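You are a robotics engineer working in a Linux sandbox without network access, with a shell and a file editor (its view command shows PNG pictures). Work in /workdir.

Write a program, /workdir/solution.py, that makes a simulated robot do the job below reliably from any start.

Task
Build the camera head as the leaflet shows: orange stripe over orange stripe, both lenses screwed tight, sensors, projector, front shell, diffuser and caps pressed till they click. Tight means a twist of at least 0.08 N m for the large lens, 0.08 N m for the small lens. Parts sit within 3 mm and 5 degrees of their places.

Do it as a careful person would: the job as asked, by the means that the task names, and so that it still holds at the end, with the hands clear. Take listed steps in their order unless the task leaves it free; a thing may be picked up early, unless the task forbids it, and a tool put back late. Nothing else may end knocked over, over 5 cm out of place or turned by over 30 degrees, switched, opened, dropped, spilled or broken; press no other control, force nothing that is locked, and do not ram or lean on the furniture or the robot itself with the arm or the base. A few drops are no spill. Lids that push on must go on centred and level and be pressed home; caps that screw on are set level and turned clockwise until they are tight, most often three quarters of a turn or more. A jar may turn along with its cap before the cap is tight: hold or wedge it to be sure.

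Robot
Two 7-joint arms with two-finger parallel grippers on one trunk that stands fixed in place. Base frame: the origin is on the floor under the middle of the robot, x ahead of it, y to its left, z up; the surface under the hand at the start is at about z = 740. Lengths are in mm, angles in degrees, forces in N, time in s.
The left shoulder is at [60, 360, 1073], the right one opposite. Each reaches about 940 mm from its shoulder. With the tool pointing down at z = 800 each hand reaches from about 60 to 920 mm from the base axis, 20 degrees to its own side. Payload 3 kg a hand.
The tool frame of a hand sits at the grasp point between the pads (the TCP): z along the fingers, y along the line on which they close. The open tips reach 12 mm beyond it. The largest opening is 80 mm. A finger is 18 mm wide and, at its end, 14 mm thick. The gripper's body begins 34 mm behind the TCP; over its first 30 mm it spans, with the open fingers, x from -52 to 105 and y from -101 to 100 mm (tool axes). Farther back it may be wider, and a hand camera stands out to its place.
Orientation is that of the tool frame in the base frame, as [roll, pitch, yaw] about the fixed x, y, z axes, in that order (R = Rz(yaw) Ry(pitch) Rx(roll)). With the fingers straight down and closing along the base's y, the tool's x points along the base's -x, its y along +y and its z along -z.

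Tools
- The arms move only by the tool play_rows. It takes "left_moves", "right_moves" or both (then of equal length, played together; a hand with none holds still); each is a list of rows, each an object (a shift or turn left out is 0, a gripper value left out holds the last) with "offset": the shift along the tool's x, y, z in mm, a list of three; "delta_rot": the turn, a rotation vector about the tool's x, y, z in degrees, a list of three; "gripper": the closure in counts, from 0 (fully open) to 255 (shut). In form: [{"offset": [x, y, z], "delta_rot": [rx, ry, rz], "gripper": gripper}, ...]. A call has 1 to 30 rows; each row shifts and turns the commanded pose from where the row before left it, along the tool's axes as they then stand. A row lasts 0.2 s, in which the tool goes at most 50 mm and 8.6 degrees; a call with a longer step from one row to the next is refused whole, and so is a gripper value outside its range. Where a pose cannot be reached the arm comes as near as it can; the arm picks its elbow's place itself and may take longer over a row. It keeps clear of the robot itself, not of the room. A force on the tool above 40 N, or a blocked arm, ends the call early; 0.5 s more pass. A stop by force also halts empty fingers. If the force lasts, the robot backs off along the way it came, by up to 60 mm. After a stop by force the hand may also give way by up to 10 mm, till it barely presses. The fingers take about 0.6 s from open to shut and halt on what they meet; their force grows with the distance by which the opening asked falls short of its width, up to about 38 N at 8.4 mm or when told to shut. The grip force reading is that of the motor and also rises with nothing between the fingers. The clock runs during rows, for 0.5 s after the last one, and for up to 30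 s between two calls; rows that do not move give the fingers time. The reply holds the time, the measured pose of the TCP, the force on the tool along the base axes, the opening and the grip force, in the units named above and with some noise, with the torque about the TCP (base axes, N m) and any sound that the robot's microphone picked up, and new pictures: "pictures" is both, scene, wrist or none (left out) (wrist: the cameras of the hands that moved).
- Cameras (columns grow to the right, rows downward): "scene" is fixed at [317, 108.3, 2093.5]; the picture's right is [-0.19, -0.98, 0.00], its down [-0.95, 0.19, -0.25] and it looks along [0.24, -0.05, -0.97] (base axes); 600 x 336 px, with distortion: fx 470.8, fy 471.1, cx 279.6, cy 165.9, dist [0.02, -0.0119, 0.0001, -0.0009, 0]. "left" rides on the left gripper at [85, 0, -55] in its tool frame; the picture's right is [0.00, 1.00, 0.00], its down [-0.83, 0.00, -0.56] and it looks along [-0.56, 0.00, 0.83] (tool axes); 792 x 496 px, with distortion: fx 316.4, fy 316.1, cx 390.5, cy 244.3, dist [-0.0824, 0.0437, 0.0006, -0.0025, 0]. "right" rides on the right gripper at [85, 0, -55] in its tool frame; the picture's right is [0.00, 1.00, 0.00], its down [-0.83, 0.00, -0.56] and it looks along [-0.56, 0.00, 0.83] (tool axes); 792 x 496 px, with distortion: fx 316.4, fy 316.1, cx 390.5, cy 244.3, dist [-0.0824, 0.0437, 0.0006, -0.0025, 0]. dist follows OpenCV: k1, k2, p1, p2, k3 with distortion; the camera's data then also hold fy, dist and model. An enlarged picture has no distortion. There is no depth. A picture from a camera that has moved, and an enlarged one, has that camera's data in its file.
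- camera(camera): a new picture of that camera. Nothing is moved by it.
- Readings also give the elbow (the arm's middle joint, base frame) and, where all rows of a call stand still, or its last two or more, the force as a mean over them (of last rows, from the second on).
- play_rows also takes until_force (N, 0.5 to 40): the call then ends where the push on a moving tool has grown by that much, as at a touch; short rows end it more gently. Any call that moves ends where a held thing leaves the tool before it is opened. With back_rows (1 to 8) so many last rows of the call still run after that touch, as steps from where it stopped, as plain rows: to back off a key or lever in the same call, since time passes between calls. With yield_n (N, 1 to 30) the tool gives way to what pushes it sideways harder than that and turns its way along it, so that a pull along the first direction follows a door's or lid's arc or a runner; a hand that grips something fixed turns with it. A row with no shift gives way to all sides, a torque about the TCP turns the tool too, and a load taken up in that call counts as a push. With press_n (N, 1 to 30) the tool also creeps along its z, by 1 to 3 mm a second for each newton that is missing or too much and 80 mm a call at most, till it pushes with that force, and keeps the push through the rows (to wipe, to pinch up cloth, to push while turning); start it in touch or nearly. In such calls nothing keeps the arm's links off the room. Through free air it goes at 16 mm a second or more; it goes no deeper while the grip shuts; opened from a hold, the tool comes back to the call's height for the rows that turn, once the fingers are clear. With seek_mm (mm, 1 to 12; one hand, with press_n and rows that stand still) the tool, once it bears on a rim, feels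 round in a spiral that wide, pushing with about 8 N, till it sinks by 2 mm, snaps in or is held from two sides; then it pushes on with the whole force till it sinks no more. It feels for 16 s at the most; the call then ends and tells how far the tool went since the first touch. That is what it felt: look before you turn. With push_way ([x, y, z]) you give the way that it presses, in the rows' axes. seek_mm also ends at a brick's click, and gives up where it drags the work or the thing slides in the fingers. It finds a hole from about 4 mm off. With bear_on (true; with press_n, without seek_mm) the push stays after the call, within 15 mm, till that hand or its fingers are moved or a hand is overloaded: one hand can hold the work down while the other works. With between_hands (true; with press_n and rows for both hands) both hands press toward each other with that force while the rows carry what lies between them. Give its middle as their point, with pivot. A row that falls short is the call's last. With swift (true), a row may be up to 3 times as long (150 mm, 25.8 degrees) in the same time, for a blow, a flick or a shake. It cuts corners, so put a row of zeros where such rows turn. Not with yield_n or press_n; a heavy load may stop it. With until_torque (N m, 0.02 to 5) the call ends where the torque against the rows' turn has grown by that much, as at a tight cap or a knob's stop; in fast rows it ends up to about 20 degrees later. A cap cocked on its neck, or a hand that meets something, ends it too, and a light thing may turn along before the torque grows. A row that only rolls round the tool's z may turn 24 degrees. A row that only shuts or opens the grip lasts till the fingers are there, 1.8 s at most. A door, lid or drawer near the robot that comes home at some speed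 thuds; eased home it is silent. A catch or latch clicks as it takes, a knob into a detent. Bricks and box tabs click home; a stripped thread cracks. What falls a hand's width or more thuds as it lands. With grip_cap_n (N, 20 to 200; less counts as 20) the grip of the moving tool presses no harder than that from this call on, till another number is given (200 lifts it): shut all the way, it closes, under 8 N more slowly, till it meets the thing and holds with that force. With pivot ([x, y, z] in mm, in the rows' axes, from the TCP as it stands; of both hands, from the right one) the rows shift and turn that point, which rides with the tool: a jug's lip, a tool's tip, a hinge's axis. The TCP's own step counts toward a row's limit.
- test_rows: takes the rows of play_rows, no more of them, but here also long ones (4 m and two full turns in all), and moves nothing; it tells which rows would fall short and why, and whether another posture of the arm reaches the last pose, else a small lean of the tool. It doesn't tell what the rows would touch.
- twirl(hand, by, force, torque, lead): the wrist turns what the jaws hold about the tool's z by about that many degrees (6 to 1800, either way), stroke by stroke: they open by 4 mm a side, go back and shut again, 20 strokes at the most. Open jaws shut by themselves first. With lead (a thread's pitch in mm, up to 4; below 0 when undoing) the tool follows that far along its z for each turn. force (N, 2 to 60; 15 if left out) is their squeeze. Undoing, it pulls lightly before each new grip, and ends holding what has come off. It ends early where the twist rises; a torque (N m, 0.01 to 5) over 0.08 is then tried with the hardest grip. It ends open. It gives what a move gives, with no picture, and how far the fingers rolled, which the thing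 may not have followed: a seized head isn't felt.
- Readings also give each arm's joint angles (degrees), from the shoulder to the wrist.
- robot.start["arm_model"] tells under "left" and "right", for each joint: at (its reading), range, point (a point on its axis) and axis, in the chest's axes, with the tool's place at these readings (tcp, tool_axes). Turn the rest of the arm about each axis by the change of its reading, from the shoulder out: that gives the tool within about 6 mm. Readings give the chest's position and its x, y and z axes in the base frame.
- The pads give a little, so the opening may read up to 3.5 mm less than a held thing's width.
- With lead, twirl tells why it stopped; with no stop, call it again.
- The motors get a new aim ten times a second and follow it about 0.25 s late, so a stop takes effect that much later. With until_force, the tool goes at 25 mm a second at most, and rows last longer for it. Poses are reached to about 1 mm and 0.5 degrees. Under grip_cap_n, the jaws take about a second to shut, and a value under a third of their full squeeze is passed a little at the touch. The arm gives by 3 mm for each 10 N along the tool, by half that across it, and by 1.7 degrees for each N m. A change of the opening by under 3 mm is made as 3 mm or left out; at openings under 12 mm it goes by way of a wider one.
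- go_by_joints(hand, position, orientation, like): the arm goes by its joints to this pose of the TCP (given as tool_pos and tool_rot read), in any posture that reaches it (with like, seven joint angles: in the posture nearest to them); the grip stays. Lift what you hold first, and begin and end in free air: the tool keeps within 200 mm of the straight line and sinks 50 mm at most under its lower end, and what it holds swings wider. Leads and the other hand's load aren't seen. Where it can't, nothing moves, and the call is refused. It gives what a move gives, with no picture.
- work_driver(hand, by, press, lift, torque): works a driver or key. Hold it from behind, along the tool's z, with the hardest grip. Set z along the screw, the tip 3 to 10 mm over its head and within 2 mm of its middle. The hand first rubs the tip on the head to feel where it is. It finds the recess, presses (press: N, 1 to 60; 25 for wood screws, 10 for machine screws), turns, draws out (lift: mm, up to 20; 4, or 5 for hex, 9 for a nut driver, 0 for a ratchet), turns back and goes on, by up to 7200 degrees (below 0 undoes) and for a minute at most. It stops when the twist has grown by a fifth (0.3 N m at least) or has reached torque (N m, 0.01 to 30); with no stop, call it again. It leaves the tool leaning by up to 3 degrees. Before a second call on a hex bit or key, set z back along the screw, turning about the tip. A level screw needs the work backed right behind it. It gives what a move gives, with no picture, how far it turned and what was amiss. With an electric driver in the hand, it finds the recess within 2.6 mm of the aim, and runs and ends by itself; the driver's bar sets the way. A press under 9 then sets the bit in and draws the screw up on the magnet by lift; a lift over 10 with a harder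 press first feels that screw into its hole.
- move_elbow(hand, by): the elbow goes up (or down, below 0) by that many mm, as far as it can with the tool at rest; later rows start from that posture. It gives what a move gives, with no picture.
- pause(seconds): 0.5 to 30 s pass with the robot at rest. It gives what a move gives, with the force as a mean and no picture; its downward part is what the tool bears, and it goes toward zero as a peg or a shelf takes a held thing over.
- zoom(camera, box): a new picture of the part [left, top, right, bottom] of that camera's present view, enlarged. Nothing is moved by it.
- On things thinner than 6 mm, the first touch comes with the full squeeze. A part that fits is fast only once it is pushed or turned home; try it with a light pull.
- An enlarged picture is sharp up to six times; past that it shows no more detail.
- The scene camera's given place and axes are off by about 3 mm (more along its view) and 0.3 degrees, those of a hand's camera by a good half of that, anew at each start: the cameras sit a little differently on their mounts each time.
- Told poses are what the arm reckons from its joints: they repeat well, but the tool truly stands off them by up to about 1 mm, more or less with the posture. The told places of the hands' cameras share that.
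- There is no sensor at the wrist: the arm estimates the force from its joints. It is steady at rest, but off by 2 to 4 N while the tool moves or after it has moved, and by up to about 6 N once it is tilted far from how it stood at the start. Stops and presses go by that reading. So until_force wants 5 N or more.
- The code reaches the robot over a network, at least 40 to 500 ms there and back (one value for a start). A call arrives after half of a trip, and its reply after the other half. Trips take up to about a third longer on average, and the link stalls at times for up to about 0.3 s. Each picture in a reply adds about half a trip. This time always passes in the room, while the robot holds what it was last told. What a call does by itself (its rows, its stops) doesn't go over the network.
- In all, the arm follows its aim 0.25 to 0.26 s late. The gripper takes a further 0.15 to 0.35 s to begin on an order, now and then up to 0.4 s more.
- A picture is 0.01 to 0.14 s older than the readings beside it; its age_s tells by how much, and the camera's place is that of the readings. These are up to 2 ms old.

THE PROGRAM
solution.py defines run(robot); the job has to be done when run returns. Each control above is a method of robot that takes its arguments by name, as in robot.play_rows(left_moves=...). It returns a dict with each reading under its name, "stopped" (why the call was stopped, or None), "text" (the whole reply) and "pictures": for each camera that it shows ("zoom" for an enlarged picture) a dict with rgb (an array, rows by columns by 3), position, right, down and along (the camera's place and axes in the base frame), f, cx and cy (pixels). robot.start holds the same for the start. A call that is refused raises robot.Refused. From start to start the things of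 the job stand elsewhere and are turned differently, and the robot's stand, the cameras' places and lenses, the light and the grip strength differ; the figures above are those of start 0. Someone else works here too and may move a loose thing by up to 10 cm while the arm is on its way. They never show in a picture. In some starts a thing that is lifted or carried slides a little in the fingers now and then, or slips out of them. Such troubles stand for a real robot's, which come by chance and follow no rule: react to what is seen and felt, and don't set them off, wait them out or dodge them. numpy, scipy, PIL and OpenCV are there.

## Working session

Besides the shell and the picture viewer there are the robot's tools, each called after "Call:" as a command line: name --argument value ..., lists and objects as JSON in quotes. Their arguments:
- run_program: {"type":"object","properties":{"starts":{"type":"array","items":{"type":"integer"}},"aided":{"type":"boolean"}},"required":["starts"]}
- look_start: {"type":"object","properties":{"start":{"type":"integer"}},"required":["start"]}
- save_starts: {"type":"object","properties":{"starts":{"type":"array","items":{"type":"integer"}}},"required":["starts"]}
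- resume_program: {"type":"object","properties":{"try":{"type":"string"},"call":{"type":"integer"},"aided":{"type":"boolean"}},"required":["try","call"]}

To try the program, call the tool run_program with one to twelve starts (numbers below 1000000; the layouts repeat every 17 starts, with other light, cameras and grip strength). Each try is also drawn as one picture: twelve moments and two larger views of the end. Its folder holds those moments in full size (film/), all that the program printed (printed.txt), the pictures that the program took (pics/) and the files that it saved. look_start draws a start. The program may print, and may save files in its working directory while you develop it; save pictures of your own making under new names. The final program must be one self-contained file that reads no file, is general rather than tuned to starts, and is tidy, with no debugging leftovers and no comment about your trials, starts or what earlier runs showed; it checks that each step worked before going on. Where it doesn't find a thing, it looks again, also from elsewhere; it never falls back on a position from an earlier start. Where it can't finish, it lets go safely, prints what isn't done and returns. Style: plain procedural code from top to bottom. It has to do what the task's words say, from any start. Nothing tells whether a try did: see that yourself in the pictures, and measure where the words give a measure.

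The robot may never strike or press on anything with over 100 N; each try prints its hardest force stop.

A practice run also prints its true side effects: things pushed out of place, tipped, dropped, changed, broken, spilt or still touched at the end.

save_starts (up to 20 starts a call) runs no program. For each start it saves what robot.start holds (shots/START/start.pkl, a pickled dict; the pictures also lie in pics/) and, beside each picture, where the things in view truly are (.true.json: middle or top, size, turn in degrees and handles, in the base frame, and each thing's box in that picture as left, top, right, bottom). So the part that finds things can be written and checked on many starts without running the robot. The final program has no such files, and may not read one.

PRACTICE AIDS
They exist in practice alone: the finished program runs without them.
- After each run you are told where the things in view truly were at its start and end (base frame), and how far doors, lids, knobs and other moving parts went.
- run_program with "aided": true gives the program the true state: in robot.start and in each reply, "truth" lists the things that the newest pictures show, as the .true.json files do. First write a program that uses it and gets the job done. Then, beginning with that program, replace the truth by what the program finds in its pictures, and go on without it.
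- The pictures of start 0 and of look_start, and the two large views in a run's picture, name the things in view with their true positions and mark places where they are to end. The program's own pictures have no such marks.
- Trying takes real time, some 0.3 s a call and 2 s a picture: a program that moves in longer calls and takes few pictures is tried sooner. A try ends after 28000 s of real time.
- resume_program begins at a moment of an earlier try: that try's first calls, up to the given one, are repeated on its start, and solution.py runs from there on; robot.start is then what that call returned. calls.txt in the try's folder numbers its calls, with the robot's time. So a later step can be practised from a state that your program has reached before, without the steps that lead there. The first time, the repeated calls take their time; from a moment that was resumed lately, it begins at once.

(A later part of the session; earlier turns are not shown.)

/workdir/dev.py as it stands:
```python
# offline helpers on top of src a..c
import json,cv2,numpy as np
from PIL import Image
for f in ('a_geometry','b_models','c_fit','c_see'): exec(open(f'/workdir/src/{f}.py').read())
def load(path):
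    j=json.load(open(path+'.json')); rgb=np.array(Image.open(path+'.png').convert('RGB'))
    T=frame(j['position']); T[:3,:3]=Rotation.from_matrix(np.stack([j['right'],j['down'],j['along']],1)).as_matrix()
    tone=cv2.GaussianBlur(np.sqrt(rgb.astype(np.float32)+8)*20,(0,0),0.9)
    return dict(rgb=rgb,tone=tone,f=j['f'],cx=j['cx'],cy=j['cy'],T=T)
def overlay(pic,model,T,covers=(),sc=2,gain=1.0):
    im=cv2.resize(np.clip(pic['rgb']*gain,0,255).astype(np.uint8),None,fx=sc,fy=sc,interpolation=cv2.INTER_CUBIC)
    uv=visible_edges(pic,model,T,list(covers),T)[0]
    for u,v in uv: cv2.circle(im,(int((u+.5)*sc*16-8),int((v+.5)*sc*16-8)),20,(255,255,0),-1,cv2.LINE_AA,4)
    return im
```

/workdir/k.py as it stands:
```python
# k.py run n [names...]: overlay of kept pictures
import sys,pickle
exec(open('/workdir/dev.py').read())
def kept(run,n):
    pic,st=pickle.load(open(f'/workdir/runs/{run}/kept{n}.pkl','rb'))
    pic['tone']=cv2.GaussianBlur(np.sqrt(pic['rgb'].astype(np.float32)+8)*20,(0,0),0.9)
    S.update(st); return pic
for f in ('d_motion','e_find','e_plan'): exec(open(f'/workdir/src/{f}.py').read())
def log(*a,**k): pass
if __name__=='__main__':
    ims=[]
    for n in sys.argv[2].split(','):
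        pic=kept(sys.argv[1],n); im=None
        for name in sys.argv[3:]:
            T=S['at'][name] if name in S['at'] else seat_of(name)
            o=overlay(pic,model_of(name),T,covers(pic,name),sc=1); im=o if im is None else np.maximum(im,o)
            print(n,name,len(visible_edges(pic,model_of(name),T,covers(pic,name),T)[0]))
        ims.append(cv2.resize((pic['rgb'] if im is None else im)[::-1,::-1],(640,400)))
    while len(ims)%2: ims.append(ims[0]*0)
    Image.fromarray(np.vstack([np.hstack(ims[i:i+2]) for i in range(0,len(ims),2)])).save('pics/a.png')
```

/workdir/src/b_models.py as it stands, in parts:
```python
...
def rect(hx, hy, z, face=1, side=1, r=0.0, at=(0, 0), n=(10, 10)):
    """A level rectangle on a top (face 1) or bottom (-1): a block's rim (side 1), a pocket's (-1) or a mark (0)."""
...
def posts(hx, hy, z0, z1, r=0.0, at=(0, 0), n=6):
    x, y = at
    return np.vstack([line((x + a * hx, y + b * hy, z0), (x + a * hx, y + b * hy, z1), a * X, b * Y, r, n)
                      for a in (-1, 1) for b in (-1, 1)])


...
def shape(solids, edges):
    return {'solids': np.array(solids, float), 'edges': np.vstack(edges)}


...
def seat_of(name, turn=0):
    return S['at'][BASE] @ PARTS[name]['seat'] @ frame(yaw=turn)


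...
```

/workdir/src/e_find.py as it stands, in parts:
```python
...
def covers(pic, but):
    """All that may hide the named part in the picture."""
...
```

Call:
resume_program --try "016_start105" --call 322 --aided true

```text
start 105: the program ran to its end; ended at 581 s after 26 calls; force stops 0; side effects: ch colour lens is still touched; picture: runs/022_start105/film.png
truly, at the start (base frame, mm): camera back shell middle [541.0, -86.0, 753.0], turned -12.0 degrees; copper heat block middle [734.0, -70.0, 746.0], turned 154.0 degrees; circuit board middle [561.0, 58.0, 747.0], turned 130.0 degrees; end bumper middle [505.0, -221.0, 762.0], turned 72.0 degrees; end bumper middle [528.0, 181.0, 762.0], turned 59.0 degrees; depth sensor middle [685.0, -8.0, 749.0], turned -178.0 degrees; dot projector middle [698.0, 161.0, 749.0], turned -119.0 degrees; colour sensor middle [754.0, 239.0, 749.0], turned -20.0 degrees; camera front shell middle [505.0, -356.0, 758.0], turned -63.0 degrees; large lens middle [582.0, -211.0, 758.0], turned -102.0 degrees; large lens cap middle [744.0, -220.0, 746.0], turned -57.0 degrees; small lens middle [683.0, -297.0, 755.0], turned -107.0 degrees; small lens cap middle [812.0, -336.0, 746.0], turned 171.0 degrees; projector diffuser middle [743.0, -277.0, 747.0], turned 78.0 degrees
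truly, at the end (base frame, mm): camera back shell middle [542.0, -86.0, 753.0], turned -13.0 degrees; end bumper middle [618.0, -103.0, 765.0], turned -13.0 degrees; end bumper middle [465.0, -69.0, 765.0], turned 167.0 degrees; depth sensor middle [505.0, -78.0, 773.0], turned 168.0 degrees; dot projector middle [542.0, -86.0, 773.0], turned -12.0 degrees; camera front shell middle [542.0, -86.0, 773.0], turned -13.0 degrees; large lens middle [582.0, -211.0, 758.0], turned -102.0 degrees; large lens cap middle [744.0, -220.0, 746.0], turned -57.0 degrees; small lens middle [579.0, -94.0, 801.0], turned -82.0 degrees; small lens cap middle [812.0, -336.0, 746.0], turned 171.0 degrees; projector diffuser middle [743.0, -277.0, 747.0], turned 78.0 degrees; leaflet middle [918.0, -81.0, 873.0], turned -85.0 degrees
5.0, 815.0]}
grip [578.4, -94.7, 812.1] -127.5 [-1.3, -0.1, 0.7] 0.11 23.2 []
0 [578.4, -94.9, 812.1] -128.6 [-1.2, -0.9, 1.0] 0.16 23.2 []
1 [578.4, -94.9, 812.1] -130.1 [-1.1, -1.0, 1.4] 0.2 23.2 []
2 [578.4, -94.9, 812.1] -131.6 [-1.7, -0.6, 0.9] 0.2 23.2 []
3 [578.4, -94.9, 812.1] -132.7 [-1.4, -0.6, 1.0] 0.51 23.0 []
    {'name': 'camera front shell', 'centre': [542.0, -86.0, 773.0], 'size': [153.0, 54.0, 36.0], 'yaw': -12.0, 'tilt': 0, 'foot_top_z': [755.0, 791.0]}
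    {'name': 'small lens', 'centre': [579.0, -94.0, 800.0], 'size': [24.0, 24.0, 30.0], 'yaw': -105.0, 'tilt': 0, 'foot_top_z': [785.0, 815.0]}
4 [578.3, -94.9, 812.1] -134.2 [-0.9, -0.8, 1.5] 0.45 23.0 []
5 [578.3, -94.9, 812.1] -136.0 [-0.3, -0.2, 0.3] 0.38 23.0 []
6 [578.3, -95.0, 812.2] -137.2 [-0.1, -0.6, 0.3] 0.38 23.0 []
7 [578.2, -95.1, 812.2] -139.1 [-0.6, -0.7, -0.1] 0.26 22.8 []
    {'name': 'camera front shell', 'centre': [542.0, -86.0, 773.0], 'size': [153.0, 54.0, 36.0], 'yaw': -13.0, 'tilt': 0, 'foot_top_z': [755.0, 791.0]}
    {'name': 'small lens', 'centre': [579.0, -94.0, 800.0], 'size': [24.0, 24.0, 30.0], 'yaw': -106.0, 'tilt': 0, 'foot_top_z': [785.0, 815.0]}
8 [578.2, -95.1, 812.1] -140.5 [0.0, -0.6, 0.3] 0.33 22.8 []
9 [578.2, -95.1, 812.1] -142.0 [-1.1, -0.4, 0.6] 0.33 23.0 []
10 [578.2, -95.1, 812.1] -143.7 [-2.2, 0.0, 0.8] 0.24 22.8 []
11 [578.2, -95.1, 812.1] -144.8 [-1.2, 0.4, 0.8] 0.33 22.8 []
    {'name': 'camera front shell', 'centre': [542.0, -86.0, 773.0], 'size': [153.0, 54.0, 36.0], 'yaw': -13.0, 'tilt': 0, 'foot_top_z': [755.0, 791.0]}
    {'name': 'small lens', 'centre': [579.0, -94.0, 800.0], 'size': [24.0, 24.0, 30.0], 'yaw': -106.0, 'tilt': 0, 'foot_top_z': [785.0, 815.0]}
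0 [578.4, -94.7, 812.1] -142.5 [-1.2, -0.4, 1.5] -0.06 22.8 []
1 [578.4, -94.7, 812.1] -139.7 [-1.4, -0.6, 1.9] -0.06 22.8 []
2 [578.5, -94.8, 812.1] -136.6 [-1.1, -0.3, 2.0] 0.0 22.8 []
3 [578.5, -94.8, 812.2] -133.7 [-1.3, -0.4, 1.9] 0.07 22.8 []
4 [578.5, -94.8, 812.2] -130.5 [-0.6, -1.1, 1.8] 0.02 22.8 []
5 [578.5, -94.8, 812.2] -127.6 [-0.8, -1.8, 1.9] 0.02 22.8 []
6 [578.3, -94.7, 812.3] -124.4 [-1.3, -1.5, 0.7] 0.02 22.8 []
7 [578.3, -95.2, 812.4] -121.5 [-2.2, -1.5, 1.6] 0.12 22.8 []
    {'name': 'camera front shell', 'centre': [542.0, -86.0, 773.0], 'size': [153.0, 54.0, 36.0], 'yaw': -13.0, 'tilt': 0, 'foot_top_z': [755.0, 792.0]}
    {'name': 'small lens', 'centre': [579.0, -94.0, 801.0], 'size': [24.0, 24.0, 30.0], 'yaw': -82.0, 'tilt': 0, 'foot_top_z': [786.0, 816.0]}
```

```bash
cd /workdir; head -4 runs/022_start105/printed.txt | cut -c1-220; cat > solution.py <<'E'
import numpy as np
def run(robot):
    h='right'
    def show(tag,r):
        print(tag, r['clock'], r[h+'_tool_pos'], r[h+'_tool_rot'][2], r[h+'_force'], r[h+'_moment'][2], r[h+'_finger_gap'], [l for l in r['text'].split('\n') if l.startswith(('heard','stopped','fingers r','strokes'))])
        return r
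    def truth():
        r=robot.camera(camera='right')
        print('   ',[(t['centre'],t['yaw']) for t in r.get('truth', []) if t['name'] in ('small lens','camera front shell')])
    truth()
    show('twirl',robot.twirl(hand=h,by=120,force=25,torque=0.2,lead=1.0)); truth()
    show('twirl',robot.twirl(hand=h,by=120,force=25,torque=0.3,lead=1.0)); truth()
    show('grip',robot.play_rows(right_moves=[{'gripper':255},{},{}]))
    for i in range(10):
        r=robot.play_rows(right_moves=[{'delta_rot':[0,0,-1.2]},{},{},{}])
        print(r[h+'_tool_rot'][2], r[h+'_moment'][2], end='; ')
    truth()
E
```

```text
start [578.4, -94.7, 812.1] -127.5 [-1.2, -0.1, 0.8] 0.11 37.2 ['stopped: the twist at the wrist rose to the torque asked for']
    {'name': 'camera front shell', 'centre': [542.0, -86.0, 773.0], 'size': [153.0, 54.0, 36.0], 'yaw': -12.0, 'tilt': 0, 'foot_top_z': [755.0, 791.0]}
    {'name': 'small lens', 'centre': [579.0, -94.0, 800.0], 'size': [24.0, 24.0, 30.0], 'yaw': -101.0, 'tilt': 0, 'foot_top_z': [785.0, 815.0]}
grip [578.4, -94.7, 812.1] -127.5 [-1.3, -0.1, 0.7] 0.11 23.2 []
```

Call:
resume_program --try "016_start105" --call 322 --aided true

```text
start 105: the program ran to its end; ended at 594 s after 17 calls; force stops 0; side effects: ch colour lens is still touched; picture: runs/023_start105/film.png
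truly, at the start (base frame, mm): camera back shell middle [541.0, -86.0, 753.0], turned -12.0 degrees; copper heat block middle [734.0, -70.0, 746.0], turned 154.0 degrees; circuit board middle [561.0, 58.0, 747.0], turned 130.0 degrees; end bumper middle [505.0, -221.0, 762.0], turned 72.0 degrees; end bumper middle [528.0, 181.0, 762.0], turned 59.0 degrees; depth sensor middle [685.0, -8.0, 749.0], turned -178.0 degrees; dot projector middle [698.0, 161.0, 749.0], turned -119.0 degrees; colour sensor middle [754.0, 239.0, 749.0], turned -20.0 degrees; camera front shell middle [505.0, -356.0, 758.0], turned -63.0 degrees; large lens middle [582.0, -211.0, 758.0], turned -102.0 degrees; large lens cap middle [744.0, -220.0, 746.0], turned -57.0 degrees; small lens middle [683.0, -297.0, 755.0], turned -107.0 degrees; small lens cap middle [812.0, -336.0, 746.0], turned 171.0 degrees; projector diffuser middle [743.0, -277.0, 747.0], turned 78.0 degrees
truly, at the end (base frame, mm): camera back shell middle [543.0, -84.0, 753.0], turned -16.0 degrees; end bumper middle [619.0, -106.0, 765.0], turned -17.0 degrees; end bumper middle [468.0, -62.0, 765.0], turned 163.0 degrees; depth sensor middle [507.0, -74.0, 773.0], turned 164.0 degrees; dot projector middle [543.0, -84.0, 773.0], turned -16.0 degrees; camera front shell middle [544.0, -84.0, 773.0], turned -16.0 degrees; large lens middle [582.0, -211.0, 758.0], turned -102.0 degrees; large lens cap middle [744.0, -220.0, 746.0], turned -57.0 degrees; small lens middle [580.0, -94.0, 800.0], turned -96.0 degrees; small lens cap middle [812.0, -336.0, 746.0], turned 171.0 degrees; projector diffuser middle [743.0, -277.0, 747.0], turned 78.0 degrees; leaflet middle [918.0, -81.0, 873.0], turned -85.0 degrees
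    [([542.0, -86.0, 773.0], -12.0), ([579.0, -94.0, 800.0], -101.0)]
twirl 564.9 [578.6, -95.6, 812.1] -136.5 [-2.0, -0.8, -0.9] -0.01 36.2 ['fingers rolled: 2.0', 'strokes: 2', 'stopped: the twist at the wrist rose to the torque asked for']
    [([543.0, -84.0, 773.0], -14.0), ([579.0, -93.0, 800.0], -105.0)]
twirl 579.1 [578.8, -95.2, 812.2] -175.7 [-1.8, -0.6, 0.0] 0.08 36.2 ['fingers rolled: 29.0', 'strokes: 2', 'stopped: the twist at the wrist rose to the torque asked for']
    [([544.0, -84.0, 773.0], -16.0), ([580.0, -94.0, 800.0], -108.0)]
grip 580.8 [578.8, -95.2, 812.2] -175.8 [-2.0, -0.3, 0.1] 0.05 23.2 []
-175.0 -0.01; -173.5 0.02; -172.5 0.01; -171.1 -0.01; -170.0 -0.01; -168.9 -0.03; -167.6 -0.06; -166.3 -0.06; -165.4 0.09; -163.9 0.03;     [([544.0, -84.0, 773.0], -16.0), ([580.0, -94.0, 800.0], -96.0)]
```

```bash
cd /workdir; awk '$2>345 && $2<353' runs/016_start105/calls.txt | tr '\n' ';'; cat > solution.py <<'E'
import numpy as np
def run(robot):
    h='right'
    r=robot.start; z0=r[h+'_tool_pos'][2]; print(r[h+'_tool_pos'], r[h+'_tool_rot'])
    robot.zoom(camera=h,box=[200,60,590,305])
    at=np.zeros(2)
    def up(r): return [{'offset':[0,0,-(z0+2.5-r[h+'_tool_pos'][2])/2]}]*2
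    for out in (2.0,1.5,1.0,0.5,0.0):
        line=[]
        for y in (-2,-1.5,-1,-0.5,0,0.5,1,1.5,2):
            d=np.array([-out,y])-at; at=at+d
            r=robot.play_rows(right_moves=up(r)+[{'offset':[d[0],d[1],0]},{}])
            r=robot.play_rows(right_moves=[{'offset':[0,0,1.2]}]*8,until_force=8)
            line.append(round(r[h+'_tool_pos'][2]-z0,1))
        print(out,line,r[h+'_tool_pos'])
    robot.zoom(camera=h,box=[200,60,590,305])
E
```

```text
243 345.7 s play_rows;244 345.7 s zoom;245 345.8 s zoom;246 347.1 s play_rows;247 348.6 s play_rows;248 349.8 s play_rows;249 351.2 s play_rows;250 352.0 s play_rows;251 352.9 s play_rows;
```

Call:
resume_program --try "016_start105" --call 249

```text
start 105: the program ran to its end; ended at 497 s after 92 calls; force stops 0; side effects: ch bumper0 is still touched; picture: runs/024_start105/film.png
truly, at the start (base frame, mm): camera back shell middle [541.0, -86.0, 753.0], turned -12.0 degrees; copper heat block middle [734.0, -70.0, 746.0], turned 154.0 degrees; circuit board middle [561.0, 58.0, 747.0], turned 130.0 degrees; end bumper middle [505.0, -221.0, 762.0], turned 72.0 degrees; end bumper middle [528.0, 181.0, 762.0], turned 59.0 degrees; depth sensor middle [685.0, -8.0, 749.0], turned -178.0 degrees; dot projector middle [698.0, 161.0, 749.0], turned -119.0 degrees; colour sensor middle [754.0, 239.0, 749.0], turned -20.0 degrees; camera front shell middle [505.0, -356.0, 758.0], turned -63.0 degrees; large lens middle [582.0, -211.0, 758.0], turned -102.0 degrees; large lens cap middle [744.0, -220.0, 746.0], turned -57.0 degrees; small lens middle [683.0, -297.0, 755.0], turned -107.0 degrees; small lens cap middle [812.0, -336.0, 746.0], turned 171.0 degrees; projector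 diffuser middle [743.0, -277.0, 747.0], turned 78.0 degrees
truly, at the end (base frame, mm): camera back shell middle [542.0, -86.0, 753.0], turned -12.0 degrees; circuit board middle [542.0, -86.0, 763.0], turned -11.0 degrees; end bumper middle [619.0, -100.0, 807.0], turned -12.0 degrees; end bumper middle [466.0, -70.0, 765.0], turned 168.0 degrees; dot projector middle [542.0, -86.0, 773.0], turned -11.0 degrees; colour sensor middle [580.0, -93.0, 773.0], turned -11.0 degrees; camera front shell middle [542.0, -86.0, 773.0], turned -12.0 degrees; large lens middle [582.0, -211.0, 758.0], turned -102.0 degrees; large lens cap middle [744.0, -220.0, 746.0], turned -57.0 degrees; small lens middle [683.0, -297.0, 755.0], turned -107.0 degrees; small lens cap middle [812.0, -336.0, 746.0], turned 171.0 degrees; projector diffuser middle [743.0, -277.0, 747.0], turned 78.0 degrees; leaflet middle [918.0, -81.0, 873.0], turned -85.0 degrees
[619.7, -102.0, 823.5] [-179.9, -0.2, 168.4]
2.0 [0.1, 0.1, 0.1, 0.0, 0.1, -0.1, 0.0, -0.1, 0.0] [621.8, -100.4, 823.5]
1.5 [-0.2, -0.2, -0.2, -0.4, -8.3, -1.2, 0.0, 0.1, -0.2] [621.9, -101.0, 823.3]
1.0 [0.0, -0.4, -0.2, -1.2, -6.7, -7.2, -0.1, -0.1, 0.0] [621.3, -100.9, 823.5]
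0.5 [-0.1, -0.2, -0.1, -0.1, -8.4, -7.1, -0.1, 0.1, 0.2] [620.5, -100.2, 823.7]
0.0 [-0.1, -0.2, -0.1, -0.3, -8.0, 0.1, 0.1, 0.1, 0.1] [619.9, -101.0, 823.6]
```

```bash
cd /workdir; sed -n 190,260p runs/016_start105/log.txt | cut -c1-130 | grep -v "in hand\|plan\|at grip"; python3 - <<'E'
import pickle
s=pickle.load(open('/workdir/shots/0/start.pkl','rb'))
print(s['arm_model']['left']['range'], s['arm_model']['left']['at'])
E
cat > r.py <<'E'
import sys
sys.argv=['x']
exec(open('/workdir/k.py').read().split("if __name__")[0])
pic=kept('016_start102',9)
T=seat_of('front shell')
m=PARTS['front shell']['model']
e=[m['edges']]
for s in (-1,1):
    e+=[rect(1.5,10,29,at=(s*74.9,0),n=(3,10)),posts(1.5,10,0,29,at=(s*74.9,0)),rect(2,5,29,at=(s*71.5,0),n=(3,1))]
mm=shape(m['solids'],e)
o=overlay(pic,mm,T,covers(pic,'front shell'),sc=2,gain=1.6)[::-1,::-1]
p=cv2.resize(np.clip(pic['rgb']*1.6,0,255).astype(np.uint8),None,fx=2,fy=2)[::-1,::-1]
Image.fromarray(np.hstack([o[200:720,480:1120],p[200:720,480:1120]])).save('pics/a.png')
E
python3 r.py
```

```text
750 inspect back shell 0.86 (542.0 -87.3 740.3 y-11.1) [-0.1 -0.3 0.1]
752 seat 0.9 [-0.04 0.05 0.46 0.16]
756 touch (0, 0) 4.86 [0.04 -0.07] [1.04 -0.47] [2.1 0.1 2.6] False
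760 touch (1, 0) 4.76 [0.46 -0.28] [0.66 -0.28] [2.1 0.9 2.1] False
764 touch (-1, 0) 2.26 [0.42 -0.36] [0.92 -0.36] [1 0.4 1.6] False
769 press 25.7 17.4 804.8 True
769 home diffuser -0.55 True
773 seated diffuser 0.75 0.85 [-0.01 0.02 0.88] (541.6 -87.5 740.3 y-11.3)
773 ===== large cap
783 inspect large cap 0.95 (744.3 -220.7 740.0 y-0.0) [0.4 1 0]
791 gripped 35.2 30.8
796 inspect back shell 0.79 (542.3 -87.8 740.3 y-11.3) [0.6 -0.1 0]
799 seat 0.87 [0.48 0.1 0.13 0]
803 touch (0, 0) 1.67 [-0.6 0.11] [0.2 0.61] [-1.8 -0.3 3] False
805 press 13.3 12.1 829.0 True
805 home large cap 0.27 True
810 seated large cap 0.84 0.78 [-0.01 0.02 -0.1] (542.9 -87.8 740.3 y-11.2)
810 ===== small cap
815 inspect small cap 0.99 (811.8 -336.8 740.0 y0.0) [0.3 0.5 0]
822 gripped 29.0 31.0
828 inspect back shell 0.89 (542.7 -87.9 740.3 y-11.2) [-0.2 -0.1 0]
830 seat 0.93 [-0.15 0.04 0.97 0]
835 touch (0, 0) 0.51 [0.09 -0.02] [0.39 0.58] [-1.5 -0.8 7.5] False
836 press 18.0 11.3 821.9 True
836 home small cap -0.79 True
840 seated small cap 0.85 0.82 [-0.01 0.05 0.3] (542.0 -87.5 740.4 y-11.3)
[[-164.0, 164.0], [-99.0, 99.0], [-164.0, 164.0], [6.0, 174.0], [-164.0, 164.0], [-33.0, 179.0], [-209.0, 119.0]] [6.51, -4.49, 4.01, 132.2, 0.42, 52.37, 10.34]
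```

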